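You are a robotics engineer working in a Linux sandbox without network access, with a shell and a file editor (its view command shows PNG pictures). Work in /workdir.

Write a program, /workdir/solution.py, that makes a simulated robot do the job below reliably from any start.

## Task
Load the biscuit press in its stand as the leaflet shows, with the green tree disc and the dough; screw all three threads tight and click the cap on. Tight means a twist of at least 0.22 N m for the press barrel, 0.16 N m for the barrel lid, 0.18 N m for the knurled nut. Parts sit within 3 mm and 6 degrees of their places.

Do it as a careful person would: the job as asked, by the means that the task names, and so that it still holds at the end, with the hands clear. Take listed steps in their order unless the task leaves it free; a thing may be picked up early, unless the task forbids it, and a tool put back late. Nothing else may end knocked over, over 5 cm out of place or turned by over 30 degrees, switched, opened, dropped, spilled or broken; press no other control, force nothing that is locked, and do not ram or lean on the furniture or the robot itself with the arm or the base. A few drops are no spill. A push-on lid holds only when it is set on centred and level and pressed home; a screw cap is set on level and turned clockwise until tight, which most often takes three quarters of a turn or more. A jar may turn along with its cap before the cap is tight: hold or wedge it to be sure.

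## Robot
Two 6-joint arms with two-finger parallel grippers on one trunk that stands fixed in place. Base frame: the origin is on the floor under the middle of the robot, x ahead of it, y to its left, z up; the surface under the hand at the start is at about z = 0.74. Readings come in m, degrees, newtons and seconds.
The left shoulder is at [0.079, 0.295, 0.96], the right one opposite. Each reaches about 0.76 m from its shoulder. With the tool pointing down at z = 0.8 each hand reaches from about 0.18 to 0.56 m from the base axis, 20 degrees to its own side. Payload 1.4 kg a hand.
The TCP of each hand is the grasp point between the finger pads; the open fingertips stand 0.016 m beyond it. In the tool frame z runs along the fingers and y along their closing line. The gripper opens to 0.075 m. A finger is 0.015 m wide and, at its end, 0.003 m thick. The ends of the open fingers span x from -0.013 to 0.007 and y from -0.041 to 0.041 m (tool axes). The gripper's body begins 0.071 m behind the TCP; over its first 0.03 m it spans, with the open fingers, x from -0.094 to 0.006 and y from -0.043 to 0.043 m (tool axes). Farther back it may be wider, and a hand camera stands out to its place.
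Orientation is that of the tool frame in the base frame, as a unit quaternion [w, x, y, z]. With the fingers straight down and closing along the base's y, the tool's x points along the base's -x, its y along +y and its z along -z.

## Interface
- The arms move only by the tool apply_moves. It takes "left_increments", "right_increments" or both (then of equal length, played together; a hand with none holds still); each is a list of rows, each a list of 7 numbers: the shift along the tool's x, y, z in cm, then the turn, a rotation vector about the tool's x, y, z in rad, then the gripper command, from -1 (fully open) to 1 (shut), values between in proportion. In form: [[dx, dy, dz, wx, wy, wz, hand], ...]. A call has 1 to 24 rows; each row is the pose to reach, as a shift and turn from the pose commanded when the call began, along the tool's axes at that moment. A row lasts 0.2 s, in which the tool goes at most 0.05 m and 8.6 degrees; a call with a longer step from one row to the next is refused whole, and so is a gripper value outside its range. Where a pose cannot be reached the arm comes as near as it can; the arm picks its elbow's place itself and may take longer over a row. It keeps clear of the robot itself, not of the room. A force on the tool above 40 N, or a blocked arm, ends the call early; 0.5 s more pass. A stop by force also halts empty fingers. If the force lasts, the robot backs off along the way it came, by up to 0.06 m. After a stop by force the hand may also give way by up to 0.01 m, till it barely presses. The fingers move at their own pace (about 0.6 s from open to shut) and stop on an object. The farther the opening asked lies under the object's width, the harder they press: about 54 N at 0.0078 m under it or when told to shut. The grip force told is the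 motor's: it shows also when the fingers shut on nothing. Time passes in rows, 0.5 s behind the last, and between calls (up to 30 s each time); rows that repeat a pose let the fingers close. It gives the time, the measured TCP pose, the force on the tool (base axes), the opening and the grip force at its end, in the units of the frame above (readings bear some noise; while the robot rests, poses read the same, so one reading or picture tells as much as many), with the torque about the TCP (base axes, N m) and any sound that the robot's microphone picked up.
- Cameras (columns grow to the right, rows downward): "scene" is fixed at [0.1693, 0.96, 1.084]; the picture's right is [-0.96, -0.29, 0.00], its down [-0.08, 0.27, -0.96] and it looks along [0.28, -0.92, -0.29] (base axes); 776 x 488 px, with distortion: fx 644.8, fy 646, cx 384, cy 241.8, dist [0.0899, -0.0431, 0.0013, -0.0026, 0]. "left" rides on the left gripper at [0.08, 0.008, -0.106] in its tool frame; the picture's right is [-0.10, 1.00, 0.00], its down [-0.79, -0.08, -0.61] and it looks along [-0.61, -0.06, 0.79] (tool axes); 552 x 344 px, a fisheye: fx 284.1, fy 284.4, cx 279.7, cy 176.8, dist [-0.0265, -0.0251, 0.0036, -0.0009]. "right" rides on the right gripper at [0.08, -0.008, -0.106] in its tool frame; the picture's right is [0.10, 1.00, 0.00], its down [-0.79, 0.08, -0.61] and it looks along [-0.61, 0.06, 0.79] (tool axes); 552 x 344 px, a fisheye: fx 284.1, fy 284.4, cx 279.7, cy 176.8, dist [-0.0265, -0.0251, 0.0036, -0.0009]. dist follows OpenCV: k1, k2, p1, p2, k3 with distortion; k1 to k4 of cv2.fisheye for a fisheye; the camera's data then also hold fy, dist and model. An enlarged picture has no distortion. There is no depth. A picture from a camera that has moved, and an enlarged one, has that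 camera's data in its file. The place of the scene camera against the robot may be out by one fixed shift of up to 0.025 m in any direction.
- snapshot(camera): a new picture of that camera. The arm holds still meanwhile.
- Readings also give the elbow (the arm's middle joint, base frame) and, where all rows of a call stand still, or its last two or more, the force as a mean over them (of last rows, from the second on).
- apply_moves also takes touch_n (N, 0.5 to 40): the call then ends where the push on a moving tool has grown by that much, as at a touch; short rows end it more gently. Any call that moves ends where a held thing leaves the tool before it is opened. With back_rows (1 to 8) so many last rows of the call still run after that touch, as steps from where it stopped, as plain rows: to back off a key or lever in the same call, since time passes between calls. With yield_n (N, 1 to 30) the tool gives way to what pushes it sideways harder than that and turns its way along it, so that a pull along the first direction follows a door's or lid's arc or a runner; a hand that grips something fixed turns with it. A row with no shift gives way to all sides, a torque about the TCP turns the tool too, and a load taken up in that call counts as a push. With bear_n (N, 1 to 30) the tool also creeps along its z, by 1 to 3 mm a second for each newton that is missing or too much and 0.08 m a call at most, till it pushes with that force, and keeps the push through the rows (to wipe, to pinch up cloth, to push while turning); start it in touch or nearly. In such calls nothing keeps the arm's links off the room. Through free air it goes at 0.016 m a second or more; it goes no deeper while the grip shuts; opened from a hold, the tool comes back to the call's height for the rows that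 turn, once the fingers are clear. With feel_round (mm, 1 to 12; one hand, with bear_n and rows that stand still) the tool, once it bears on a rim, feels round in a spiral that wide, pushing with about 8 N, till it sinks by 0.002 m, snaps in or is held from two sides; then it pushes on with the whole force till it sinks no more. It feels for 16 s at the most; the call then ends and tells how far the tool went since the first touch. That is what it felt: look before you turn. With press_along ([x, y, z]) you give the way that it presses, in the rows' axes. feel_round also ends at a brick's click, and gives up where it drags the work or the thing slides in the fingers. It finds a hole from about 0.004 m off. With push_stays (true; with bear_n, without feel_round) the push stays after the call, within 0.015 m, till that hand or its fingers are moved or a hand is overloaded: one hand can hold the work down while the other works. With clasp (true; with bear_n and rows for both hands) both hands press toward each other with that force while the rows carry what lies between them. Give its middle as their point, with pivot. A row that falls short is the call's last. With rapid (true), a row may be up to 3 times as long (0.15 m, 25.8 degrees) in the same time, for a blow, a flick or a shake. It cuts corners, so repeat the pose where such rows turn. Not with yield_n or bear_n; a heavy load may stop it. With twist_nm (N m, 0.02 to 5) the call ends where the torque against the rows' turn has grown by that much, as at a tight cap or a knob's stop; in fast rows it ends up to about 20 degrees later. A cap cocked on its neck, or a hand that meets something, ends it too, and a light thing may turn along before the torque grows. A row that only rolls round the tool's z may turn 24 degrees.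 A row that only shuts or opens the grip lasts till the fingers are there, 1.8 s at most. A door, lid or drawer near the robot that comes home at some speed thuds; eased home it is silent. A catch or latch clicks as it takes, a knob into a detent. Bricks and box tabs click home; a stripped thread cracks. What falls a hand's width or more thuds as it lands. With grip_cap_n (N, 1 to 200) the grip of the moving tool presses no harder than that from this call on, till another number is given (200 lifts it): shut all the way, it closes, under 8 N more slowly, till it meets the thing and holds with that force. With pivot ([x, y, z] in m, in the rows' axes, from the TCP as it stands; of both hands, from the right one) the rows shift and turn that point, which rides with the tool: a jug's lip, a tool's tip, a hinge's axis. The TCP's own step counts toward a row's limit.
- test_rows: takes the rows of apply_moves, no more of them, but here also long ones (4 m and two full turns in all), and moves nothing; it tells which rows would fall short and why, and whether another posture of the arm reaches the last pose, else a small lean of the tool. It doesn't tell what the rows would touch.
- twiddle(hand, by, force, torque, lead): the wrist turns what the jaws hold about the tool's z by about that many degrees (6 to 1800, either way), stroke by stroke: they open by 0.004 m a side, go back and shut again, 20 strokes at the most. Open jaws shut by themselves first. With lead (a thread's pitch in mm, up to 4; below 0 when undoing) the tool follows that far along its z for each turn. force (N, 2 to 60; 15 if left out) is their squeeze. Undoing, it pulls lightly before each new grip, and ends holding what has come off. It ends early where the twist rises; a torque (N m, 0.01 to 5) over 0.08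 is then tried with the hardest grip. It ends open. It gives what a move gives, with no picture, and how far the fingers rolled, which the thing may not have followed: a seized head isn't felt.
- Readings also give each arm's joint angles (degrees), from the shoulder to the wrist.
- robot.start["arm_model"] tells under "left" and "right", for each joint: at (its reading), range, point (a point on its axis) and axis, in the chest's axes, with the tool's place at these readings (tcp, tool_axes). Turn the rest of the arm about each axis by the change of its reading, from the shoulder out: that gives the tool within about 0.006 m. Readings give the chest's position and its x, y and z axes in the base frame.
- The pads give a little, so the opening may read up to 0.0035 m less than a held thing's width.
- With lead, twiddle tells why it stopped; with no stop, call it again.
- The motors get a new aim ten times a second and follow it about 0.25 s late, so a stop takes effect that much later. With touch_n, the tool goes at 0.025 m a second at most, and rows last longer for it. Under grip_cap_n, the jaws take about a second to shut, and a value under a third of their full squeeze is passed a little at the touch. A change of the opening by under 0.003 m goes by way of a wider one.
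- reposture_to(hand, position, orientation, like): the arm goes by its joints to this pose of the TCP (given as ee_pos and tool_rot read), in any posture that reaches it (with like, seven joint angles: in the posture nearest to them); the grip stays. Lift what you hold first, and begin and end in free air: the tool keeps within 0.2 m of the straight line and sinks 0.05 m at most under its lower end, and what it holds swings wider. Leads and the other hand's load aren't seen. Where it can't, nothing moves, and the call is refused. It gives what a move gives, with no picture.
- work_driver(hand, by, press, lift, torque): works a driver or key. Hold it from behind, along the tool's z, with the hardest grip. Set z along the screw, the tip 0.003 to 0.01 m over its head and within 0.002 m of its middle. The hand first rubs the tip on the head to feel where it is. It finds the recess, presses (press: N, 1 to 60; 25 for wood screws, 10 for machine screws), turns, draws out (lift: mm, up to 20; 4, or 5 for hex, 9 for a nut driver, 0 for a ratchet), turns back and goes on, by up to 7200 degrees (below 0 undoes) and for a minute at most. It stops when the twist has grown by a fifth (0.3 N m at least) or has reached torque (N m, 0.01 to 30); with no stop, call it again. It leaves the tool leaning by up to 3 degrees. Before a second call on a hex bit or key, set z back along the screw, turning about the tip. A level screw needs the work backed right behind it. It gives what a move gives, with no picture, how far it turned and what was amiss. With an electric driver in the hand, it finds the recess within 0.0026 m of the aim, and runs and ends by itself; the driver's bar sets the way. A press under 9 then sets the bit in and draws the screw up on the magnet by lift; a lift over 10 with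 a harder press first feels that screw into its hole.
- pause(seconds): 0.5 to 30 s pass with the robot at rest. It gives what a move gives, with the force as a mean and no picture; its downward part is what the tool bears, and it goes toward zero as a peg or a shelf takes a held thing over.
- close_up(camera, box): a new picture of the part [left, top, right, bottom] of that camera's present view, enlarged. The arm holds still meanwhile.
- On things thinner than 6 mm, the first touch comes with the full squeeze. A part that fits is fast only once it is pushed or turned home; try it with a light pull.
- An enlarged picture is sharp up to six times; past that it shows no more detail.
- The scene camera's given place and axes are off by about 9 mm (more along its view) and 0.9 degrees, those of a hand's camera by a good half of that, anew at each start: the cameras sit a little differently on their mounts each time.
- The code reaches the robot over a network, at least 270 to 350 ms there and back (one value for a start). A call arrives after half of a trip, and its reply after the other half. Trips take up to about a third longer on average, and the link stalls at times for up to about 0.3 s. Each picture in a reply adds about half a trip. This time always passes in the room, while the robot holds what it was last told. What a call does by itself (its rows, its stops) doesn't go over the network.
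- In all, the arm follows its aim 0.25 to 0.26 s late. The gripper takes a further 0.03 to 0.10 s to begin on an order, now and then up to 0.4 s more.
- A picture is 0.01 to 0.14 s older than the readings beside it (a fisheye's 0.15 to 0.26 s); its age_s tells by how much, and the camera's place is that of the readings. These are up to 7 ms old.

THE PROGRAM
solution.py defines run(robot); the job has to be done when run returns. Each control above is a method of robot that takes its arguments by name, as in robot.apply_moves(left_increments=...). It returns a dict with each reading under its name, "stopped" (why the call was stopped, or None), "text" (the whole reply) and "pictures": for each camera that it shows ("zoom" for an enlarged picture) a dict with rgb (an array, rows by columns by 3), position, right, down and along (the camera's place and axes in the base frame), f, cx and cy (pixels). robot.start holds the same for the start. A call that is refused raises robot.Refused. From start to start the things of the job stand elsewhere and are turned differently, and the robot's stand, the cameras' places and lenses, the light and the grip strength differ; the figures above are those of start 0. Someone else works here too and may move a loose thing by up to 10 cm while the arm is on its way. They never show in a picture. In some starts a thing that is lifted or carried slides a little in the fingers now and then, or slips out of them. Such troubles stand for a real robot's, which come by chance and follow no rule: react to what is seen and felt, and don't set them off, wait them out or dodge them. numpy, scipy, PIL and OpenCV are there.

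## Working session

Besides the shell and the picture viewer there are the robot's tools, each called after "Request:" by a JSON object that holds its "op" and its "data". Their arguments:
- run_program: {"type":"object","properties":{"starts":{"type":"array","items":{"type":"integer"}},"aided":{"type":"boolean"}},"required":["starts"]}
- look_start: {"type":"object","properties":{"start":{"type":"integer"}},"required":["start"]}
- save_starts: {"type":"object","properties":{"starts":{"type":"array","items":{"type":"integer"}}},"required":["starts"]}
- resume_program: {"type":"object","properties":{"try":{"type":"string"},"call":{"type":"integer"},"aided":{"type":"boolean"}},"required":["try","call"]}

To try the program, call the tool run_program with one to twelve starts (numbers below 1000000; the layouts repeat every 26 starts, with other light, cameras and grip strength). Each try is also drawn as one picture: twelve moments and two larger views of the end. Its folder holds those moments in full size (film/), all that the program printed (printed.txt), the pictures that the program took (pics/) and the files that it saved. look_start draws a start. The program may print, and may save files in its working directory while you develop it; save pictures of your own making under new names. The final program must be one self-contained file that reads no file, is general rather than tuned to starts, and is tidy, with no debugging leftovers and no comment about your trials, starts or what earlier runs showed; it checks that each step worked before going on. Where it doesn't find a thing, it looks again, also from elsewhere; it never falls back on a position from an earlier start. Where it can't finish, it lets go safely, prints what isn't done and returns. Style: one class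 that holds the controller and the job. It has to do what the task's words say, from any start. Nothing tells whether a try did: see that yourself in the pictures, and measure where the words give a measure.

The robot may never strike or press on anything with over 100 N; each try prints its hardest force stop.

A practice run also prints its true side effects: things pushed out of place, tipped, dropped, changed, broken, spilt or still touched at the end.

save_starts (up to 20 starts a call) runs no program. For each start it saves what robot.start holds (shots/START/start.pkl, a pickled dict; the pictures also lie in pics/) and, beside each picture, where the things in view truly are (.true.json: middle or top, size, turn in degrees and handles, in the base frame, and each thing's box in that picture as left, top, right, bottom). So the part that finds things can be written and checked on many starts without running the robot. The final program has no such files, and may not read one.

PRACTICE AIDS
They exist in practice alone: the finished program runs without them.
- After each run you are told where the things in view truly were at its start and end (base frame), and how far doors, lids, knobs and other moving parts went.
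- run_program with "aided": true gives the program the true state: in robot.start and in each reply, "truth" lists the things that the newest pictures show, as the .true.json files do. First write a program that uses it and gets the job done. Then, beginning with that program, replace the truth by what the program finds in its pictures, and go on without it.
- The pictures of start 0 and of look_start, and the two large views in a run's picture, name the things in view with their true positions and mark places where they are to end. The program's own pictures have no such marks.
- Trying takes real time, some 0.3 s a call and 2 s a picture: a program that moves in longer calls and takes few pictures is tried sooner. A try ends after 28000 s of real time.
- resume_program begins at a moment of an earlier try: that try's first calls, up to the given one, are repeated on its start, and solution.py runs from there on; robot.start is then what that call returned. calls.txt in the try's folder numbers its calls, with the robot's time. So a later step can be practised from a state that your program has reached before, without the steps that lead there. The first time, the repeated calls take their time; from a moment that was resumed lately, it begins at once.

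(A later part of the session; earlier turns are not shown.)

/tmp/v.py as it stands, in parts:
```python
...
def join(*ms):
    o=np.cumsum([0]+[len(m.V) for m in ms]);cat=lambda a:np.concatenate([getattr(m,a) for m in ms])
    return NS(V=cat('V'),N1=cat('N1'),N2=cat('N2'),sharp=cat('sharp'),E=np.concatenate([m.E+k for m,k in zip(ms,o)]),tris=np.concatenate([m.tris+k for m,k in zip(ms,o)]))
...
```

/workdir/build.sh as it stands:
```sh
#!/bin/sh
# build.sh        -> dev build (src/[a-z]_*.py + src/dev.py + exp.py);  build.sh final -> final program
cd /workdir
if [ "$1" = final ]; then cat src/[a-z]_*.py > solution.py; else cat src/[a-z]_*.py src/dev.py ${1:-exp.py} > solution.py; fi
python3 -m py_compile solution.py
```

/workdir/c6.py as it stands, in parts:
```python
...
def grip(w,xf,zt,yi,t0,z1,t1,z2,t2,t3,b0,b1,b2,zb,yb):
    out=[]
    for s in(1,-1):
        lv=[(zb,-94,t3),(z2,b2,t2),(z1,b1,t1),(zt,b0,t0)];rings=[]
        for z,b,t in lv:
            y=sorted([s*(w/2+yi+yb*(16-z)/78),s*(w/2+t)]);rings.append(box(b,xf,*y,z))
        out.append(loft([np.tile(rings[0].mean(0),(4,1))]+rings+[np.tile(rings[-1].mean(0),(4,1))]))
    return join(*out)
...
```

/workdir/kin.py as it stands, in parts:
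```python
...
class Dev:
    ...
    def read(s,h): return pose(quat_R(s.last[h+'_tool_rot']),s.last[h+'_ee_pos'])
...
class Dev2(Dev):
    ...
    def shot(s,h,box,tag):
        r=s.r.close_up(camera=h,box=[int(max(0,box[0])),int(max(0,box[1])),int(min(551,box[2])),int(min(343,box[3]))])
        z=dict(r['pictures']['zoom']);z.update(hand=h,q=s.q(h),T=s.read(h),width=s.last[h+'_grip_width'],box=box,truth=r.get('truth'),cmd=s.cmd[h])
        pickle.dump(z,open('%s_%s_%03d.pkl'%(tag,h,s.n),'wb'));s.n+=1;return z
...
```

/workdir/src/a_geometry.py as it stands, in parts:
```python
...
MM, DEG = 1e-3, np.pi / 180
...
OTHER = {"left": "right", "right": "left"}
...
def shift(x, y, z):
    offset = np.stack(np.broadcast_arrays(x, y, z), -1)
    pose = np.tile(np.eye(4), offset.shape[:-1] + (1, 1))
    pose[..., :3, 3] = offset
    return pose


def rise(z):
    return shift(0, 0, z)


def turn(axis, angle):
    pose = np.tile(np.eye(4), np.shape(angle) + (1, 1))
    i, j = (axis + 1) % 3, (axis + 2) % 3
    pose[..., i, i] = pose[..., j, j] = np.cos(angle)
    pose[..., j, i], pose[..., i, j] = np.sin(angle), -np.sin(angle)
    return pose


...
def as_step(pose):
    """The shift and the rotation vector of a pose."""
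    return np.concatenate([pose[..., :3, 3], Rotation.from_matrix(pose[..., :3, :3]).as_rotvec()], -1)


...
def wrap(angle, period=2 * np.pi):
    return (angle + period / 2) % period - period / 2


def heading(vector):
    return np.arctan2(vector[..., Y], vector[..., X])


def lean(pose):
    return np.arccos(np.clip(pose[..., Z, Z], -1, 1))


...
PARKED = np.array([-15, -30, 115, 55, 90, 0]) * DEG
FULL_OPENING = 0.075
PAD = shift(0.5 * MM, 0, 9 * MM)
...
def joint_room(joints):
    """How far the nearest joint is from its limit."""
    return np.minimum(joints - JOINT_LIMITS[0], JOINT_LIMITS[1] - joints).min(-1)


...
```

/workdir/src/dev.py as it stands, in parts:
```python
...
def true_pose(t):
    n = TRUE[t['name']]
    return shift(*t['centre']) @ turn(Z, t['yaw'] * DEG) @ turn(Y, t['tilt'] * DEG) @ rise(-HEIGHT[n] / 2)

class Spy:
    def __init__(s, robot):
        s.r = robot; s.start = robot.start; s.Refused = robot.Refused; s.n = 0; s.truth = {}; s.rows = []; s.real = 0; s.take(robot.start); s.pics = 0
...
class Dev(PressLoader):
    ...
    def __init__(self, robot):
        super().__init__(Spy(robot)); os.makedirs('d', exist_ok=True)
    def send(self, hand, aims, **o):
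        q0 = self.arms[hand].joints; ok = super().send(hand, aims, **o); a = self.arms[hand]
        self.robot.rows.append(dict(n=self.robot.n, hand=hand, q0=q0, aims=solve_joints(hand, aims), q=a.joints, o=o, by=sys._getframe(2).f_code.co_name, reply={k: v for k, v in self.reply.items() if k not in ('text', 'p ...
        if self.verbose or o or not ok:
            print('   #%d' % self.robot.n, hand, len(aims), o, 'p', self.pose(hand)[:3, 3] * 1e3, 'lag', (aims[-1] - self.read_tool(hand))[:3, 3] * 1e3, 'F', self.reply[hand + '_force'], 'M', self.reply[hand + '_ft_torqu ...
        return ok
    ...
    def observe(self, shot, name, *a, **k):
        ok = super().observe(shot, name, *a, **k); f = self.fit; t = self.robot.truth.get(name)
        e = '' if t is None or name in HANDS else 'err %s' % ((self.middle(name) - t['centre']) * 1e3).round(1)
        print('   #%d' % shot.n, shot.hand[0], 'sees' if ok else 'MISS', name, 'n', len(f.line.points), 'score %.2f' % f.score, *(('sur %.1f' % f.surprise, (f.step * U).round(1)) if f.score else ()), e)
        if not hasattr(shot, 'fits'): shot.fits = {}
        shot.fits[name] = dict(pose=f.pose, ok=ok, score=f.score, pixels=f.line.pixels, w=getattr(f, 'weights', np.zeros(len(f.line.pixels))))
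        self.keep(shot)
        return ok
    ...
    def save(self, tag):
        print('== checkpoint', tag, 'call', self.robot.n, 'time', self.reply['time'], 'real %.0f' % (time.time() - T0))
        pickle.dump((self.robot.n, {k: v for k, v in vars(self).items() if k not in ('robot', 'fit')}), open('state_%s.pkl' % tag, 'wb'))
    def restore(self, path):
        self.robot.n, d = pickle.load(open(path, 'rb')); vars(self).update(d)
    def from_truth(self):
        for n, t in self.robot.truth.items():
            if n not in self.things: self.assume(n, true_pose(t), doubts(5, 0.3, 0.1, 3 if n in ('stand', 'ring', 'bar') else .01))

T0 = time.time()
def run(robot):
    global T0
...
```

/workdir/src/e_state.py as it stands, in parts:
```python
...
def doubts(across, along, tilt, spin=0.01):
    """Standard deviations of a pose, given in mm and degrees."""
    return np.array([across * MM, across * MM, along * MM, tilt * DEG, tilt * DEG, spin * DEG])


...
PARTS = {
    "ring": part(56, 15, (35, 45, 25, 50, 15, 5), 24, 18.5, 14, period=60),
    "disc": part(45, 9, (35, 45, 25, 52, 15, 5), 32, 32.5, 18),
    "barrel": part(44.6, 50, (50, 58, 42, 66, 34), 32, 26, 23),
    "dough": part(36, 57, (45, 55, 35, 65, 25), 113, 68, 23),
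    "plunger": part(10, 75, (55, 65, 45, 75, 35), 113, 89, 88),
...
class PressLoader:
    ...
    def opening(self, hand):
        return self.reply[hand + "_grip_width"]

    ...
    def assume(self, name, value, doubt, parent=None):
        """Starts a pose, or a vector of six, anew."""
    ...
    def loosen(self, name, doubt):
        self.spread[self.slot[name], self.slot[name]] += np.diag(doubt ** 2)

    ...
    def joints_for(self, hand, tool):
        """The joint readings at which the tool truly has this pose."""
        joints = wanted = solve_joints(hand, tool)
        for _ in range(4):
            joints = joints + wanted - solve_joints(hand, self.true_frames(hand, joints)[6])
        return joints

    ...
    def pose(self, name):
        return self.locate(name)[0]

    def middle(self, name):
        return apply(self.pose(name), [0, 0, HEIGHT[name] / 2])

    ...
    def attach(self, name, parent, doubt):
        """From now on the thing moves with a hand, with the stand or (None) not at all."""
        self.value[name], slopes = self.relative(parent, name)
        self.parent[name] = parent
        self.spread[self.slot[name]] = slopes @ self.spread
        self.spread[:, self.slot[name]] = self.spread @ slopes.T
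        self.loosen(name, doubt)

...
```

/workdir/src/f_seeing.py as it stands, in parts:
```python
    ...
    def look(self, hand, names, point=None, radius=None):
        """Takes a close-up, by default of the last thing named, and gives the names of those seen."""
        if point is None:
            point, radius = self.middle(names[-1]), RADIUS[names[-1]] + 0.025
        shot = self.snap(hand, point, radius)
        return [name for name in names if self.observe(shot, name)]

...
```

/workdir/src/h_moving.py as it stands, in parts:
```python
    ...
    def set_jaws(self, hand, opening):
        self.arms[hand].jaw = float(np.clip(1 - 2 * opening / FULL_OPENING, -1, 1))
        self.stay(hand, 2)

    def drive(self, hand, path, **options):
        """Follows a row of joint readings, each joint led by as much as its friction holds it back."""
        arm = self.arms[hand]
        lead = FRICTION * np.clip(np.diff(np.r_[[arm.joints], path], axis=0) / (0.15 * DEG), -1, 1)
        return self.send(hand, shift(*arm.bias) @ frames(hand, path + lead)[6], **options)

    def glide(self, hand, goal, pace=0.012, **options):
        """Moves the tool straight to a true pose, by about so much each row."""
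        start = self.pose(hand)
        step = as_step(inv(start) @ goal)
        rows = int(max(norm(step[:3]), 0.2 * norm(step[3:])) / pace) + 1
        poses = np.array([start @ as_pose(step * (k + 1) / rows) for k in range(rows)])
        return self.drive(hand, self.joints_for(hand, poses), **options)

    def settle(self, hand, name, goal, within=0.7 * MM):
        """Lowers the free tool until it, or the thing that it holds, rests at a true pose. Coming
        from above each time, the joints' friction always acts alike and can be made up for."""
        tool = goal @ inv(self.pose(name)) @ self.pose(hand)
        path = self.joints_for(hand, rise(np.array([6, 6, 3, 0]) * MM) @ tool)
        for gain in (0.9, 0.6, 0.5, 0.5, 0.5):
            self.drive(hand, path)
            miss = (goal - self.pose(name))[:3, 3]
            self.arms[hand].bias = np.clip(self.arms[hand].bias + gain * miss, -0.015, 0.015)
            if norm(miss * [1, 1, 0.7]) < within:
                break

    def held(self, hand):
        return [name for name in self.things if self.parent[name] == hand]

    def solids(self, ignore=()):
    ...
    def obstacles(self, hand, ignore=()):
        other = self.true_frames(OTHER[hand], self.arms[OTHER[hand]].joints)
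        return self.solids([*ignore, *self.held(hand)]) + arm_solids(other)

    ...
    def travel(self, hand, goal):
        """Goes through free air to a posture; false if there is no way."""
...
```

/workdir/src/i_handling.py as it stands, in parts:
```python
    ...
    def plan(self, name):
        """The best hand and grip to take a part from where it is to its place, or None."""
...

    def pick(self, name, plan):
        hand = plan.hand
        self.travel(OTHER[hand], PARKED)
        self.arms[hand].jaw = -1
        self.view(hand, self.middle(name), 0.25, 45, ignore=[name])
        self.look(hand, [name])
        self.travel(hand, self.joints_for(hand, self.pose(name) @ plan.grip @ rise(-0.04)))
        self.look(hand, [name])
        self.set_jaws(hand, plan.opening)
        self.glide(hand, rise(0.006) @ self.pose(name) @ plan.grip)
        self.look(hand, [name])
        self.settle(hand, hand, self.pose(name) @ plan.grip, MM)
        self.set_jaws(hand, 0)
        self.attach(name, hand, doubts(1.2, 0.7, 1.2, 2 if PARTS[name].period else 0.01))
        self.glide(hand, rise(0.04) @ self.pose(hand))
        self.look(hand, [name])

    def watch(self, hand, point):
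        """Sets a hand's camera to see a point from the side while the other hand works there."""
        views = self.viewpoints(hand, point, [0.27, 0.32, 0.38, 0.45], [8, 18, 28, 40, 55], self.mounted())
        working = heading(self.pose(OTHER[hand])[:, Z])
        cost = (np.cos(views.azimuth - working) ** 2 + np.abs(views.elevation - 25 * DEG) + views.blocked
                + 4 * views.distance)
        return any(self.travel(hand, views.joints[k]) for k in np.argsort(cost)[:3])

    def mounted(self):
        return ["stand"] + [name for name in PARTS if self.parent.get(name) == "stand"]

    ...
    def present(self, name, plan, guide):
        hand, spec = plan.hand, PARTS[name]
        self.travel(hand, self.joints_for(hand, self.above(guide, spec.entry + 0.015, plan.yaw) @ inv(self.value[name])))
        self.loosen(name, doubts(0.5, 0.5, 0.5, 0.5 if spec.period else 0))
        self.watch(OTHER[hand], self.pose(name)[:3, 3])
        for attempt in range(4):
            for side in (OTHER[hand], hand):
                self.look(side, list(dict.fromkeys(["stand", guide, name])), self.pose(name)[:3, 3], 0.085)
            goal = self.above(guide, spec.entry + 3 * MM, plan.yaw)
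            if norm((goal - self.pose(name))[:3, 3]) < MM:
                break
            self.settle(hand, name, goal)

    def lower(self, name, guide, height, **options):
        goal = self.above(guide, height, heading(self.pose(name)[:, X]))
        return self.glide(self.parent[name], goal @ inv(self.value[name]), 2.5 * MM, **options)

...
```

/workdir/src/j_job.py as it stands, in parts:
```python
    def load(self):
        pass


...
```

View /workdir/v/a.png

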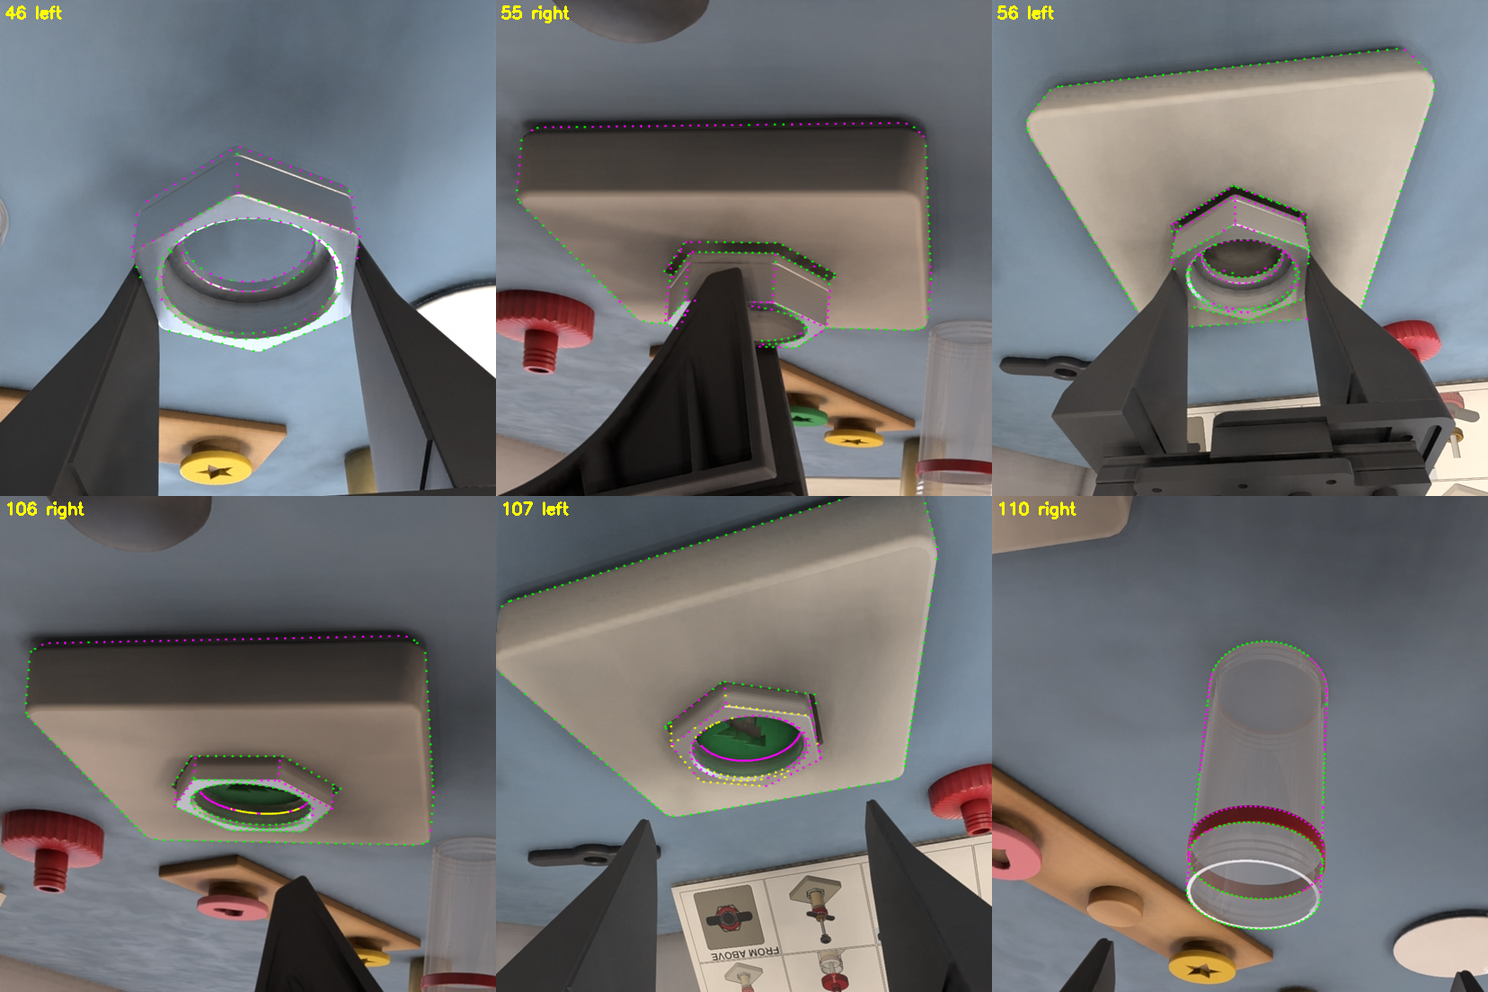

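```bash
cd /workdir && python3 - <<'EOF'
s=open('src/i_handling.py').read()
a=s.index("    def pick");b=s.index("    def watch")
s=s[:a]+'''    def pick(self, name, plan):
        """Takes a part up; false if it is no longer where it was."""
        hand = plan.hand
        self.park(OTHER[hand])
        self.arms[hand].jaw = -1
        for offset in (rise(-0.04), None):
            tool = self.pose(name) @ plan.grip
            if offset is None:
                self.arms[hand].jaw = 1 - 2 * plan.opening / FULL_OPENING
                self.glide(hand, rise(0.006) @ tool)
            else:
                self.travel(hand, self.joints_for(hand, rise(0.03) @ tool @ offset))
            if not self.look(hand, [name]):
                return False
        self.settle(hand, hand, self.pose(name) @ plan.grip, 1.3 * MM)
        self.set_jaws(hand, 0)
        self.attach(name, hand, doubts(1.2, 0.7, 1.2, 2 if PARTS[name].period else 0.01))
        self.glide(hand, rise(0.04) @ self.pose(hand))
        return True

    def park(self, hand):
        if np.abs(self.arms[hand].joints - PARKED).max() > 3 * DEG:
            self.travel(hand, PARKED)

'''+s[b:]
s=s.replace("if norm((goal - self.pose(name))[:3, 3]) < MM:\n                break\n            self.settle(hand, name, goal)","self.settle(hand, name, goal)").replace("for attempt in range(4):","for attempt in range(2):")
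open('src/i_handling.py','w').write(s)
s=open('src/h_moving.py').read()
s=s.replace('''        for gain in (0.9, 0.6, 0.5, 0.5, 0.5):
            self.drive(hand, path)
            miss = (goal - self.pose(name))[:3, 3]
            self.arms[hand].bias = np.clip(self.arms[hand].bias + gain * miss, -0.015, 0.015)
            if norm(miss * [1, 1, 0.7]) < within:
                break
''','''        miss = (goal - self.pose(name))[:3, 3]
        for gain in (0.85, 0.5, 0.35):
            if norm(miss * [1, 1, 0.6]) < within:
                break
            self.drive(hand, path)
            miss = (goal - self.pose(name))[:3, 3]
            self.arms[hand].bias = np.clip(self.arms[hand].bias + gain * miss, -0.015, 0.015)
''').replace("within=0.7 * MM","within=MM")
open('src/h_moving.py','w').write(s)
s=open('src/dev.py').read()
a=s.index("        e = '' if t is None");b=s.index("        if not hasattr(shot, 'fits')")
s=s[:a]+'''        if not hasattr(shot, 'fits'): print('\\n   #%d%s' % (shot.n, shot.hand[0]), end='')
        print(' %s%s %.2f' % ('' if ok else 'MISS-', name, f.score) + ('/%.0f/%.1f' % (f.surprise, norm(f.step[:3]) * 1e3) if f.score else ''), end='')
'''+s[b:]
s=s.replace("T0 = time.time()\ndef run",'''_print = print
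def print(*a, **k):
    if 'end' in k or 'file' in k: return _print(*a, **k)
    _print('\\n' + ' '.join(map(str, a)), end='', flush=True)
def show(d, name):
    T = inv(d.pose('stand')) @ d.pose(name); t = d.robot.truth; S = t['stand']
    print('>>', name, 'est', ((d.middle(name) - d.pose('stand')[:3, 3]) * 1e3).round(1), 'foot %.1f lean %.1f' % (T[2, 3] * 1e3, lean(T) / DEG), 'true', (np.array(t[name]['centre']) - [*S['centre'][:2], .74]) * 1e3, 'yaw', t[name]['yaw'], 'tilt', t[name]['tilt'], 'stand', S['centre'][:2], S['yaw'])
T0 = time.time()
def run''')
open('src/dev.py','w').write(s)
EOF
cat > exp.py <<'EOF'
def take(d,name,guide):
    for k in range(3):
        p=d.plan(name);print('PLAN',name,p.hand,p.cost,180-lean(p.grip)/DEG)
        if d.pick(name,p): break
        d.glide(p.hand,rise(.03)@d.pose(p.hand)@rise(-.04));d.park(p.hand);d.robot.snapshot(camera='scene');d.assume(name,true_pose(d.robot.truth[name]),doubts(5,.3,.1,3 if PARTS[name].period else .01))
    print('width',d.opening(p.hand),d.reply[p.hand+'_grip_force'])
    d.present(name,p,guide);show(d,name);print('in hand',as_step(p.grip@d.value[name])*U);d.p=p;d.save(name+'_over')
def experiment(d):
    d.restore('/workdir/runs/013_start0/state_disc.pkl')
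    take(d,'barrel','ring');h=d.p.hand
    d.verbose=True
    for z in (30,27,24,21,18):
        d.lower('barrel','ring',z*MM);print('foot',(d.pose('barrel')-d.pose('stand'))[2,3]*1e3)
    d.look(OTHER[h],['stand','barrel']);show(d,'barrel');d.save('barrel_down')
    A=shift(*d.pose('barrel')[:3,3]);T=rise(-.005)@d.pose(h)
    for a in range(10,61,10):
        d.drive(h,d.joints_for(h,A@turn(Z,-np.array([a-5,a])*DEG)@inv(A)@T))
        if a%30==0: d.look(OTHER[h],['stand','barrel']);show(d,'barrel')
    print(d.arms[h].joints/DEG)
EOF
./build.sh
```

```text
(no output)
```

Request:
{"op": "resume_program", "data": {"try": "013_start0", "call": 107, "aided": true}}

```text
start 0: the program crashed; ended at 177 s after 0 calls; force stops 0; side effects: none; picture: runs/014_start0/film.png
truly, at the start (base frame, m): filling stand middle [0.421, 0.078, 0.752], turned 164.0 degrees; disc ring middle [0.31, 0.33, 0.749], turned -86.0 degrees; tree disc middle [0.523, 0.338, 0.76], turned -80.0 degrees; chilled dough roll middle [0.489, 0.523, 0.772], turned -20.0 degrees; press plunger middle [0.366, -0.205, 0.807], turned -42.0 degrees; finger bar middle [0.523, -0.134, 0.744], turned -121.0 degrees; press barrel middle [0.377, 0.243, 0.785], turned -148.0 degrees; barrel lid middle [0.592, 0.155, 0.757], turned -73.0 degrees; knurled nut middle [0.287, -0.14, 0.746], turned -178.0 degrees; push cap middle [0.37, -0.078, 0.753], turned -21.0 degrees; heart disc middle [0.536, 0.261, 0.76], turned -80.0 degrees; disc rest middle [0.523, 0.338, 0.749], turned -80.0 degrees; star disc middle [0.51, 0.415, 0.76], turned -80.0 degrees; dough coaster middle [0.35, 0.475, 0.743], turned -90.0 degrees
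truly, at the end (base frame, m): filling stand middle [0.421, 0.078, 0.752], turned 164.0 degrees; disc ring middle [0.422, 0.078, 0.763], turned -136.0 degrees; tree disc middle [0.422, 0.078, 0.76], turned -85.0 degrees; chilled dough roll middle [0.489, 0.523, 0.772], turned -20.0 degrees; press plunger middle [0.366, -0.205, 0.807], turned -42.0 degrees; finger bar middle [0.523, -0.134, 0.744], turned -121.0 degrees; press barrel middle [0.377, 0.243, 0.785], turned -148.0 degrees; barrel lid middle [0.592, 0.155, 0.757], turned -73.0 degrees; knurled nut middle [0.287, -0.14, 0.746], turned -178.0 degrees; push cap middle [0.37, -0.078, 0.753], turned -21.0 degrees; heart disc middle [0.536, 0.261, 0.76], turned -80.0 degrees; disc rest middle [0.523, 0.338, 0.749], turned -80.0 degrees; star disc middle [0.51, 0.415, 0.76], turned -80.0 degrees; biscuit press leaflet middle [0.779, 0.031, 0.873], turned -100.0 degrees; dough coaster middle [0.35, 0.475, 0.743], turned -90.0 degrees
Traceback (most recent call last):
  File "solution.py", line 1011, in run
    T0 = time.time(); out = sys.stdout; sys.stdout = open('log.txt', 'w', buffering=1); d = Dev(robot)
                                                                                            ~~~^^^^^^^
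  File "solution.py", line 969, in __init__
    super().__init__(Spy(robot)); os.makedirs('d', exist_ok=True)
    ~~~~~~~~~~~~~~~~^^^^^^^^^^^^
  File "solution.py", line 517, in __init__
    lens, tool = robot.start["pictures"][hand], self.read_tool(hand)
                 ~~~~~~~~~~~~~~~~~~~~~~~^^^^^^
KeyError: 'left'
```

```bash
cd /workdir && cat $(ls -d runs/*/ | tail -1)log.txt | cut -c1-200 | head -70; echo; sed -n '105,110p' runs/013_start0/calls.txt | cut -c1-150; ls -d runs/*/ | tail -1;  head -3 $(ls -d runs/*/ | tail -1)calls.txt | cut -c1-150
```

```text
105 175.2 s apply_moves
106 175.6 s close_up
107 176.2 s close_up
108 180.4 s apply_moves
109 183.7 s apply_moves
110 184.0 s close_up
runs/014_start0/
1 2.5 s apply_moves
2 5.7 s apply_moves
3 8.1 s apply_moves
```

```bash
cd /workdir && python3 - <<'EOF'
s=open('src/dev.py').read()
s=s.replace("        super().__init__(Spy(robot)); os.makedirs('d', exist_ok=True)","""        os.makedirs('d', exist_ok=True)
        if robot.start.get('time', 1) == 0: super().__init__(Spy(robot))
        else: self.robot = Spy(robot); self.restore('/workdir/runs/%s/state_%s.pkl' % RESUME)""")
s=s.replace("        self.robot.n, d = pickle.load(open(path, 'rb')); vars(self).update(d)","""        self.robot.n, d = pickle.load(open(path, 'rb')); vars(self).update(d)
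        fs = [f for f in sorted(glob.glob(os.path.dirname(path) + '/d/*.pkl')) if int(f[-8:-4]) <= self.robot.n]
        if fs: self.robot.truth = pickle.load(open(fs[-1], 'rb'))['truth']""")
open('src/dev.py','w').write(s)
s=open('exp.py').read()
s="RESUME=('013_start0','disc')\n"+s.replace("    d.restore('/workdir/runs/013_start0/state_disc.pkl')\n","")
open('exp.py','w').write(s)
EOF
cat > lg <<'EOF'
#!/bin/sh
# lg [run] : print a log
cd /workdir; r=${1:+runs/$1/}; cut -c1-${W:-190} ${r:-$(ls -d runs/*/ | tail -1)}log.txt; echo
EOF
chmod +x lg; ./build.sh
```

```text
(no output)
```

Request:
{"op": "resume_program", "data": {"try": "013_start0", "call": 107, "aided": true}}

```text
start 0: the program ran to its end; ended at 249 s after 43 calls; force stops 0; side effects: bp barrel is still touched; picture: runs/015_start0/film.png
truly, at the start (base frame, m): filling stand middle [0.421, 0.078, 0.752], turned 164.0 degrees; disc ring middle [0.31, 0.33, 0.749], turned -86.0 degrees; tree disc middle [0.523, 0.338, 0.76], turned -80.0 degrees; chilled dough roll middle [0.489, 0.523, 0.772], turned -20.0 degrees; press plunger middle [0.366, -0.205, 0.807], turned -42.0 degrees; finger bar middle [0.523, -0.134, 0.744], turned -121.0 degrees; press barrel middle [0.377, 0.243, 0.785], turned -148.0 degrees; barrel lid middle [0.592, 0.155, 0.757], turned -73.0 degrees; knurled nut middle [0.287, -0.14, 0.746], turned -178.0 degrees; push cap middle [0.37, -0.078, 0.753], turned -21.0 degrees; heart disc middle [0.536, 0.261, 0.76], turned -80.0 degrees; disc rest middle [0.523, 0.338, 0.749], turned -80.0 degrees; star disc middle [0.51, 0.415, 0.76], turned -80.0 degrees; dough coaster middle [0.35, 0.475, 0.743], turned -90.0 degrees
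truly, at the end (base frame, m): filling stand middle [0.421, 0.078, 0.752], turned 164.0 degrees; disc ring middle [0.422, 0.079, 0.763], turned -138.0 degrees; tree disc middle [0.422, 0.078, 0.761], turned -87.0 degrees; chilled dough roll middle [0.489, 0.523, 0.772], turned -20.0 degrees; press plunger middle [0.366, -0.205, 0.807], turned -42.0 degrees; finger bar middle [0.523, -0.134, 0.744], turned -121.0 degrees; press barrel middle [0.422, 0.079, 0.815], turned 133.0 degrees; barrel lid middle [0.592, 0.155, 0.757], turned -73.0 degrees; knurled nut middle [0.287, -0.14, 0.746], turned -178.0 degrees; push cap middle [0.37, -0.078, 0.753], turned -21.0 degrees; heart disc middle [0.536, 0.261, 0.76], turned -80.0 degrees; disc rest middle [0.523, 0.338, 0.749], turned -80.0 degrees; star disc middle [0.51, 0.415, 0.76], turned -80.0 degrees; dough coaster middle [0.35, 0.475, 0.743], turned -90.0 degrees; biscuit press leaflet middle [0.779, 0.031, 0.873], turned -100.0 degrees
calls 150 pics 10 real 69 in calls 68
```

```bash
cd /workdir && ./lg | head -70
```

```text
PLAN barrel right 0.0013592001226317989 50.0
   #110r MISS-barrel 0.17/16/20.5
   #114 snapshot taken 
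PLAN barrel right 0.003016075540059431 50.0
   #117r barrel 0.56/3/5.1
   #119r barrel 0.52/1/1.0
width 0.0444 54.0
   #127l stand 0.75/2/1.4 ring 0.52/2/1.1 barrel 0.55/0/1.0
   #128r stand 0.86/2/0.9 ring 0.67/1/0.7 barrel 0.62/3/1.8
   #132l stand 0.77/0/0.1 ring 0.56/1/1.0 barrel 0.41/2/0.7
   #133r stand 0.87/1/0.4 ring 0.62/1/0.6 barrel 0.64/0/0.1
>> barrel est [ 0.2  0.  79.2] foot 34.2 lean 0.7 true [ 1. -1. 79.] yaw -176.0 tilt 0 stand [0.421, 0.078] 164.0
in hand [-0.89 -0.41  1.55  0.51 -0.47 -0.15]
== checkpoint barrel_over call 136 time 232.9 real 47
   #137 right 2 {} p [415.37  73.78 825.49] lag [ 1.53 -2.07 -4.59] F [0.0, 1.2, 1.6] M [-0.02, 0.05, 0.01] w 0.0444 54.0
foot 30.874599954111346
   #138 right 2 {} p [416.36  73.77 825.07] lag [ 0.61 -2.16 -7.14] F [-1.1, -1.4, 3.2] M [-0.1, 0.04, -0.06] w 0.0444 54.0
foot 30.46409291465979
   #139 right 3 {} p [415.97  74.16 824.85] lag [ 0.72 -2.34 -9.91] F [-1.6, -1.8, 4.1] M [-0.19, 0.08, -0.06] w 0.0444 53.4
foot 30.26690996879744
   #140 right 4 {} p [416.07  74.06 824.65] lag [  0.69  -2.35 -12.69] F [-3.0, -2.5, 6.6] M [-0.31, 0.13, -0.04] w 0.0444 54.1
foot 30.06582817961656
   #141 right 5 {} p [416.07  73.66 824.44] lag [  0.62  -1.94 -15.47] F [-4.7, -3.0, 8.7] M [-0.43, 0.22, -0.06] w 0.0444 53.9
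foot 29.86830100568283
   #142l stand 0.57/1/0.3 barrel 0.55/2/2.0
>> barrel est [ 1.3  0.7 75. ] foot 30.0 lean 0.3 true [ 1.  0. 76.] yaw -176.0 tilt 0 stand [0.421, 0.078] 164.0
== checkpoint barrel_down call 142 time 240.3 real 58
   #143 right 2 {} p [414.16  75.45 824.98] lag [ 3.41  0.19 -6.8 ] F [-2.2, -1.8, 2.6] M [-0.09, 0.11, 0.06] w 0.0444 54.1
   #144 right 2 {} p [413.84  75.81 824.68] lag [ 3.1   1.17 -6.23] F [-3.7, -3.1, 3.1] M [-0.02, 0.01, 0.08] w 0.0444 53.9
   #145 right 2 {} p [413.61  77.04 824.83] lag [ 2.9   1.29 -6.21] F [-2.6, -2.6, 2.0] M [-0.03, 0.03, 0.01] w 0.0444 54.3
   #146l stand 0.60/1/0.3 barrel 0.44/2/0.8
>> barrel est [ 1.2  0.4 75.2] foot 30.2 lean 0.7 true [ 1.  1. 75.] yaw 155.0 tilt 0 stand [0.421, 0.078] 164.0
   #147 right 2 {} p [413.36  78.53 824.9 ] lag [ 2.79  1.12 -6.15] F [-3.0, -3.3, 1.9] M [0.0, 0.01, 0.05] w 0.0444 53.8
   #148 right 2 {} p [413.38  79.94 824.76] lag [ 2.89  1.06 -5.85] F [-2.8, -2.8, 1.8] M [-0.02, 0.03, 0.06] w 0.0444 53.6
   #149 apply_moves right hand out of reach, approached as far as the arm can: row 1 (row 1: the arm would meet the other arm; short by 0.001 m and 3.0 degrees) 
   #149 right 2 {} p [413.14  80.44 824.66] lag [ 3.61  1.87 -5.25] F [-2.1, -3.8, 1.8] M [-0.02, 0.05, 0.02] w 0.0444 54.0
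   #150l stand 0.63/0/0.2 barrel 0.43/2/2.1
>> barrel est [ 0.8  1.  74.8] foot 29.8 lean 0.7 true [ 1.  1. 75.] yaw 133.0 tilt 0 stand [0.421, 0.078] 164.0
[ 57.35  45.43  84.89  21.54 135.13  54.12]
```

```bash
cd /workdir && cat >> src/i_handling.py <<'EOF'
    def orbit(self, hand, axis, tool, angles, **options):
        """Swings the tool from a pose round the upright line through a point."""
        return self.drive(hand, self.joints_for(hand, shift(*axis) @ turn(Z, angles) @ shift(*-axis) @ tool), **options)

    def swing_room(self, hand, axis, tool, opening):
        """The angles between which a tool pose can swing round an upright line."""
        angles = np.arange(-100, 101, 5) * DEG
        joints = self.joints_for(hand, shift(*axis) @ turn(Z, angles) @ shift(*-axis) @ tool)
        gaps = self.gaps(hand, joints, opening, self.obstacles(hand, self.mounted()[1:])).min(-1)
        free = (joint_room(joints) > 3 * DEG) & (gaps > 0.012) & (np.abs(np.cos(joints[:, 4])) < 0.72)
        shut = angles[~free]
        return shut[shut < 0].max(initial=-105 * DEG) + 5 * DEG, shut[shut > 0].min(initial=105 * DEG) - 5 * DEG

    def twist(self, hand, axis):
        """The torque that resists a clockwise turn round an upright line."""
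        lever = self.pose(hand)[:3, 3] - axis
        return self.reply[hand + "_ft_torque"][Z] + np.cross(lever, self.reply[hand + "_force"])[Z]

EOF
cat > exp.py <<'EOF'
RESUME=('015_start0','barrel_down')
def experiment(d):
    h=d.p.hand;axis=d.pose('barrel')[:3,3];T=d.pose(h);lo,hi=d.swing_room(h,axis,T,.06);print(lo/DEG,hi/DEG);a=0;tot=0
    cur=lambda:wrap(heading(d.pose(h)[:,Y])-heading(T[:,Y]))
    for k in range(16):
        z=d.pose(h)[2,3];T[2,3]=z
        ok=d.orbit(h,axis,rise(-.003)@T,np.arange(a,lo-1e-6,-4*DEG),twist_nm=.2);tot+=a-cur()
        print('stroke',k,ok,'tot %.0f dz %.2f twist %.3f'%(tot/DEG,(d.pose(h)[2,3]-z)*1e3,d.twist(h,axis)))
        if k%2==0 or not ok: d.loosen('barrel',doubts(1,1,1));d.look(OTHER[h],['stand','barrel']);show(d,'barrel')
        if not ok: break
        T[2,3]=d.pose(h)[2,3];d.set_jaws(h,.056);d.orbit(h,axis,T,np.linspace(lo,hi,int((hi-lo)/7/DEG)+2));a=hi;d.set_jaws(h,0);print('grip twist %.3f'%d.twist(h,axis),d.reply[h+'_force'])
    d.save('tight')
    for k in range(12):
        C=d.arms[h].command;P=shift(*(C@PAD)[:3,3]);d.send(h,P@turn(Z,-np.array([.5,1,1,1,1])*DEG)@inv(P)@C)
        print(k,'turned %.2f twist %.3f'%(cur()/DEG,d.twist(h,axis)),d.reply[h+'_force'],d.reply[h+'_ft_torque'])
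        if k%4==3: d.look(OTHER[h],['stand','barrel']);show(d,'barrel')
    print(d.reply['text'])
EOF
sed -i "s/if self.verbose or o or not ok:/if self.verbose or not ok:/" src/dev.py; ./build.sh
```

```text
(no output)
```

Request:
{"op": "resume_program", "data": {"try": "015_start0", "call": 142, "aided": true}}

```text
start 0: the program ran to its end; ended at 425 s after 67 calls; force stops 0; side effects: bp barrel is still touched; picture: runs/016_start0/film.png
truly, at the start (base frame, m): filling stand middle [0.421, 0.078, 0.752], turned 164.0 degrees; disc ring middle [0.31, 0.33, 0.749], turned -86.0 degrees; tree disc middle [0.523, 0.338, 0.76], turned -80.0 degrees; chilled dough roll middle [0.489, 0.523, 0.772], turned -20.0 degrees; press plunger middle [0.366, -0.205, 0.807], turned -42.0 degrees; finger bar middle [0.523, -0.134, 0.744], turned -121.0 degrees; press barrel middle [0.377, 0.243, 0.785], turned -148.0 degrees; barrel lid middle [0.592, 0.155, 0.757], turned -73.0 degrees; knurled nut middle [0.287, -0.14, 0.746], turned -178.0 degrees; push cap middle [0.37, -0.078, 0.753], turned -21.0 degrees; heart disc middle [0.536, 0.261, 0.76], turned -80.0 degrees; disc rest middle [0.523, 0.338, 0.749], turned -80.0 degrees; star disc middle [0.51, 0.415, 0.76], turned -80.0 degrees; dough coaster middle [0.35, 0.475, 0.743], turned -90.0 degrees
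truly, at the end (base frame, m): filling stand middle [0.42, 0.079, 0.752], turned 159.0 degrees; disc ring middle [0.42, 0.078, 0.764], turned -143.0 degrees; tree disc middle [0.421, 0.078, 0.761], turned -94.0 degrees; chilled dough roll middle [0.489, 0.523, 0.772], turned -20.0 degrees; press plunger middle [0.366, -0.205, 0.807], turned -42.0 degrees; finger bar middle [0.523, -0.134, 0.744], turned -121.0 degrees; press barrel middle [0.42, 0.078, 0.809], turned -14.0 degrees; barrel lid middle [0.592, 0.155, 0.757], turned -73.0 degrees; knurled nut middle [0.287, -0.14, 0.746], turned -178.0 degrees; push cap middle [0.37, -0.078, 0.753], turned -21.0 degrees; heart disc middle [0.536, 0.261, 0.76], turned -80.0 degrees; disc rest middle [0.523, 0.338, 0.749], turned -80.0 degrees; star disc middle [0.51, 0.415, 0.76], turned -80.0 degrees; dough coaster middle [0.35, 0.475, 0.743], turned -90.0 degrees; biscuit press leaflet middle [0.779, 0.031, 0.873], turned -100.0 degrees
calls 209 pics 10 real 181 in calls 180
```

```bash
cd /workdir && ./lg | head -90
```

```text
-24.999999999999996 60.00000000000001
   #143 right 7 {'twist_nm': 0.2} p [413.62  76.82 825.04] lag [ 3.06  0.4  -4.82] F [-2.8, -3.3, 2.2] M [-0.05, 0.01, 0.07] w 0.0445 53.6
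stroke 0 True tot 23 dz 0.50 twist 0.091
   #144l stand 0.62/1/0.1 barrel 0.54/1/2.3
>> barrel est [ 1.   1.6 75.2] foot 30.2 lean 0.8 true [ 1.  1. 75.] yaw 161.0 tilt 0 stand [0.421, 0.078] 164.0
   #145 right 2 {} p [414.81  78.23 824.58] lag [ 1.86 -0.9  -4.32] F [-1.8, -1.8, 0.7] M [-0.02, 0.0, 0.02] w 0.0565 0.0
   #146 right 14 {} p [425.52  72.02 827.65] lag [ 1.56 -0.76 -3.2 ] F [-3.3, -2.1, 0.3] M [-0.01, -0.01, 0.0] w 0.0565 0.1
   #147 right 2 {} p [424.96  71.35 828.17] lag [ 2.16 -0.06 -3.7 ] F [0.4, 0.6, 0.8] M [-0.09, 0.0, -0.02] w 0.0442 54.0
grip twist -0.015 [0.4, 0.6, 0.8]
   #148 right 22 {'twist_nm': 0.2} p [413.18  75.11 827.17] lag [ 3.57  2.49 -2.9 ] F [-2.2, -2.5, 1.7] M [-0.1, 0.02, 0.06] w 0.0442 53.6
stroke 1 True tot 106 dz -1.00 twist 0.073
   #149 right 2 {} p [412.97  75.4  826.46] lag [ 3.77  2.19 -2.2 ] F [-1.5, -1.2, 0.6] M [-0.04, 0.05, 0.05] w 0.0561 0.1
   #150 right 14 {} p [426.51  71.43 830.53] lag [ 0.61 -0.06 -3.97] F [-3.4, -1.4, 0.8] M [-0.02, -0.03, -0.04] w 0.0561 0.1
   #151 right 2 {} p [424.46  71.05 831.28] lag [ 2.71  0.34 -4.67] F [-1.6, -0.3, 0.0] M [0.01, 0.01, 0.01] w 0.0444 53.5
grip twist -0.004 [-1.6, -0.3, 0.0]
   #152 right 22 {'twist_nm': 0.2} p [413.18  76.01 830.55] lag [ 3.58  1.6  -3.18] F [-2.1, -0.3, 0.8] M [-0.07, 0.01, 0.08] w 0.0444 53.8
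stroke 2 True tot 190 dz -0.74 twist 0.076
   #153l stand 0.60/1/0.1 MISS-barrel 0.38/1/1.1
>> barrel est [ 0.5  0.6 80.6] foot 35.6 lean 1.1 true [ 1.  0. 74.] yaw -4.0 tilt 1 stand [0.421, 0.078] 164.0
   #154 right 2 {} p [413.96  76.38 829.83] lag [ 2.78  1.2  -2.48] F [-0.8, -1.9, 0.5] M [-0.04, 0.0, 0.02] w 0.0557 0.0
   #155 right 14 {} p [426.41  72.12 833.13] lag [ 0.74 -0.73 -3.18] F [-4.4, -2.0, -0.3] M [0.01, -0.01, -0.03] w 0.0557 0.0
   #156 right 2 {} p [424.74  71.84 833.35] lag [ 2.44 -0.43 -3.38] F [-1.8, -0.8, 0.2] M [0.01, 0.0, 0.03] w 0.0444 53.9
grip twist 0.014 [-1.8, -0.8, 0.2]
   #157 right 22 {'twist_nm': 0.2} p [413.56  75.48 832.46] lag [ 3.21  2.13 -3.01] F [-1.7, -2.8, 1.1] M [-0.06, 0.04, 0.06] w 0.0444 53.2
stroke 3 True tot 273 dz -0.89 twist 0.077
   #158 right 2 {} p [414.77  76.89 832.8 ] lag [ 2.01  0.73 -3.41] F [-0.8, -1.3, 0.8] M [-0.05, 0.01, 0.04] w 0.0565 0.0
   #159 right 14 {} p [427.13  71.44 836.52] lag [ 0.04 -0.03 -4.67] F [-3.6, -1.9, 0.2] M [-0.06, -0.03, -0.02] w 0.0565 0.1
   #160 right 2 {} p [425.47  71.84 837.16] lag [ 1.74 -0.43 -5.27] F [-1.9, -1.9, 1.8] M [-0.03, -0.01, -0.01] w 0.0444 53.9
grip twist -0.031 [-1.9, -1.9, 1.8]
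   #161 right 22 {'twist_nm': 0.2} p [412.87  75.4  836.26] lag [ 3.91  2.24 -2.99] F [-2.2, -1.9, 1.4] M [-0.05, 0.09, 0.09] w 0.0444 54.1
stroke 4 True tot 356 dz -0.89 twist 0.099
   #162l stand 0.59/1/0.1 MISS-barrel 0.28/8/4.2
>> barrel est [ 0.3 -0.  86.3] foot 41.4 lean 1.0 true [ 1.  0. 73.] yaw -169.0 tilt 1 stand [0.422, 0.078] 164.0
   #163 right 2 {} p [413.95  75.76 834.94] lag [ 2.81  1.84 -1.69] F [-1.2, -1.1, -0.3] M [-0.06, 0.02, 0.02] w 0.0563 0.1
   #164 right 14 {} p [426.71  72.41 839.21] lag [ 0.47 -1.   -3.55] F [-4.3, -1.4, -0.1] M [-0.04, -0.05, -0.03] w 0.0563 0.1
   #165 right 2 {} p [424.75  71.54 839.55] lag [ 2.47 -0.1  -3.85] F [-2.6, -1.8, -0.1] M [-0.03, -0.03, -0.03] w 0.0447 54.1
grip twist -0.055 [-2.6, -1.8, -0.1]
   #166 right 22 {'twist_nm': 0.2} p [412.85  76.06 838.56] lag [ 3.94  1.58 -2.89] F [-2.5, -2.3, 1.4] M [-0.01, 0.03, 0.08] w 0.0447 54.0
stroke 5 True tot 440 dz -1.00 twist 0.093
   #167 right 2 {} p [413.75  76.57 839.33] lag [ 3.04  1.08 -3.69] F [-0.9, -1.4, -0.2] M [-0.06, 0.03, 0.04] w 0.0557 0.0
   #168 right 14 {} p [425.83  71.13 842.34] lag [ 1.37  0.3  -4.35] F [-3.9, -1.8, 0.6] M [0.0, 0.0, -0.02] w 0.0557 0.0
   #169 right 2 {} p [425.03  71.43 842.45] lag [ 2.17 -0.   -4.45] F [-2.0, -1.7, 1.3] M [-0.02, -0.05, 0.02] w 0.0446 54.2
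grip twist -0.001 [-2.0, -1.7, 1.3]
   #170 right 22 {'twist_nm': 0.2} p [413.55  76.37 841.65] lag [ 3.25  1.29 -3.09] F [-1.7, -2.6, 1.2] M [-0.05, 0.05, 0.08] w 0.0446 53.0
stroke 6 True tot 523 dz -0.80 twist 0.097
   #171l stand 0.61/1/0.1 MISS-barrel 0.36/10/5.5
>> barrel est [ 0.9  1.  91.7] foot 46.7 lean 1.1 true [ 1.  0. 72.] yaw 25.0 tilt 1 stand [0.422, 0.078] 164.0
   #172 right 2 {} p [414.13  76.16 842.63] lag [ 2.65  1.49 -4.09] F [-1.7, -2.4, 0.0] M [0.01, -0.01, 0.0] w 0.0556 0.0
   #173 right 14 {} p [426.18  72.2  844.62] lag [ 1.01 -0.78 -3.56] F [-4.6, -0.9, 1.4] M [0.01, -0.03, -0.04] w 0.0556 0.1
   #174 right 2 {} p [424.93  72.04 845.23] lag [ 2.31 -0.58 -4.16] F [0.1, -1.2, 2.0] M [-0.09, 0.04, -0.04] w 0.0438 53.9
grip twist -0.043 [0.1, -1.2, 2.0]
   #175 right 22 {'twist_nm': 0.2} p [412.42  76.45 844.17] lag [ 4.38  1.21 -2.8 ] F [-3.4, -3.6, 0.8] M [-0.04, 0.0, 0.09] w 0.0438 53.5
stroke 7 True tot 606 dz -1.06 twist 0.115
   #176 right 2 {} p [414.83  77.26 843.8 ] lag [ 1.98  0.41 -2.5 ] F [-0.7, -1.2, 1.0] M [-0.03, 0.02, 0.01] w 0.0557 0.0
   #177 right 14 {} p [426.49  71.72 847.01] lag [ 0.71 -0.28 -3.43] F [-2.9, -2.1, -0.4] M [0.0, -0.04, 0.0] w 0.0557 0.0
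   #178 right 2 {} p [425.22  71.85 847.43] lag [ 2.01 -0.38 -3.83] F [-2.0, -0.3, 1.9] M [0.02, 0.0, 0.01] w 0.0449 53.6
grip twist -0.006 [-2.0, -0.3, 1.9]
   #179 right 22 {'twist_nm': 0.2} p [414.23  75.56 846.76] lag [ 2.59  2.12 -3.2 ] F [-1.3, -0.7, 1.4] M [-0.07, 0.06, 0.09] w 0.0446 53.4
stroke 8 True tot 689 dz -0.67 twist 0.091
   #180l stand 0.58/1/0.2 MISS-barrel 0.32/9/5.8
>> barrel est [ 1.7  0.2 96.8] foot 51.9 lean 1.1 true [ 1.  0. 70.] yaw -140.0 tilt 1 stand [0.422, 0.078] 164.0
   #181 right 2 {} p [414.09  75.84 846.35] lag [ 2.69  1.82 -2.8 ] F [-0.7, -1.6, 0.3] M [-0.05, 0.04, 0.03] w 0.0554 0.1
   #182 right 14 {} p [426.56  71.6  849.81] lag [ 0.65 -0.17 -3.63] F [-3.8, -1.3, 0.6] M [-0.03, -0.01, -0.03] w 0.0554 0.1
   #183 right 2 {} p [425.31  71.04 850.44] lag [ 1.95  0.43 -4.23] F [-2.3, -0.3, 1.0] M [-0.1, 0.0, 0.0] w 0.0444 54.1
grip twist -0.020 [-2.3, -0.3, 1.0]
   #184 right 22 {'twist_nm': 0.2} p [412.5   76.34 849.78] lag [ 4.32  1.34 -3.18] F [-1.3, -2.0, 1.6] M [-0.03, 0.01, 0.08] w 0.0444 53.7
stroke 9 True tot 772 dz -0.66 twist 0.095
   #185 right 2 {} p [412.99  76.14 849.77] lag [ 3.82  1.54 -3.18] F [-0.3, -1.1, 0.0] M [-0.06, 0.03, 0.08] w 0.0567 0.0
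   #186 right 14 {} p [426.19  70.93 852.52] lag [ 1.05  0.53 -3.31] F [-3.2, -0.6, 0.7] M [-0.02, -0.05, -0.03] w 0.0567 0.1
   #187 right 2 {} p [425.7   71.13 853.04] lag [ 1.55  0.33 -3.81] F [-2.2, -0.9, 0.1] M [-0.04, 0.03, 0.02] w 0.044 54.0
grip twist -0.001 [-2.2, -0.9, 0.1]
   #188 right 22 {'twist_nm': 0.2} p [413.21  74.76 852.28] lag [ 3.63  2.95 -3.08] F [-3.8, -3.1, 1.2] M [-0.1, 0.02, 0.03] w 0.044 54.1
stroke 10 True tot 855 dz -0.75 twist 0.040
   #189l stand 0.56/1/0.1 MISS-barrel 0.29/3/4.1
>> barrel est [  0.7  -0.6 102.4] foot 57.4 lean 1.3 true [ 1.  0. 69.] yaw 55.0 tilt 1 stand [0.422, 0.078] 164.0
   #190 right 2 {} p [414.7   76.54 852.12] lag [ 2.13  1.15 -2.98] F [-2.0, -2.8, -0.1] M [-0.06, 0.0, 0.02] w 0.0561 0.0
   #191 right 14 {} p [426.69  72.62 855.59] lag [ 0.56 -1.15 -3.89] F [-0.9, 0.5, -0.2] M [-0.01, -0.05, -0.01] w 0.0561 0.1
   #192 right 2 {} p [426.5   72.82 856.09] lag [ 0.76 -1.35 -4.39] F [-2.2, -1.7, 0.3] M [-0.03, -0.02, -0.03] w 0.0448 54.0
grip twist -0.052 [-2.2, -1.7, 0.3]
   #193 apply_moves stopped in row 18 (right hand): the torque grew by the amount asked; the commanded pose is now the measured one 
   #193 right 22 {'twist_nm': 0.2} p [415.81  73.73 855.63] lag [ 1.04  3.88 -2.71] F [0.5, 0.6, -0.5] M [-0.02, -0.05, 0.01] w 0.0446 54.3
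stroke 11 False tot 916 dz -0.47 twist 0.009
   #194l stand 0.70/1/0.1 MISS-barrel 0.24/10/8.1
>> barrel est [  1.5   1.2 105.7] foot 60.8 lean 1.4 true [ 0.  0. 69.] yaw -5.0 tilt 1 stand [0.422, 0.078] 164.0
== checkpoint tight call 194 time 400.5 real 154
   #195 right 5 {} p [415.99  73.61 855.61] lag [2.88 0.93 2.36] F [0.2, -0.7, 0.4] M [-0.05, -0.01, 0.04] w 0.0446 53.7
0 turned -0.88 twist 0.045 [0.2, -0.7, 0.4] [-0.05, -0.01, 0.04]
   #196 right 5 {} p [415.7   73.82 855.68] lag [3.1  0.81 2.26] F [0.1, -0.4, -0.6] M [0.06, -0.04, 0.19] w 0.0446 54.1
1 turned -1.61 twist 0.193 [0.1, -0.4, -0.6] [0.06, -0.04, 0.19]
```

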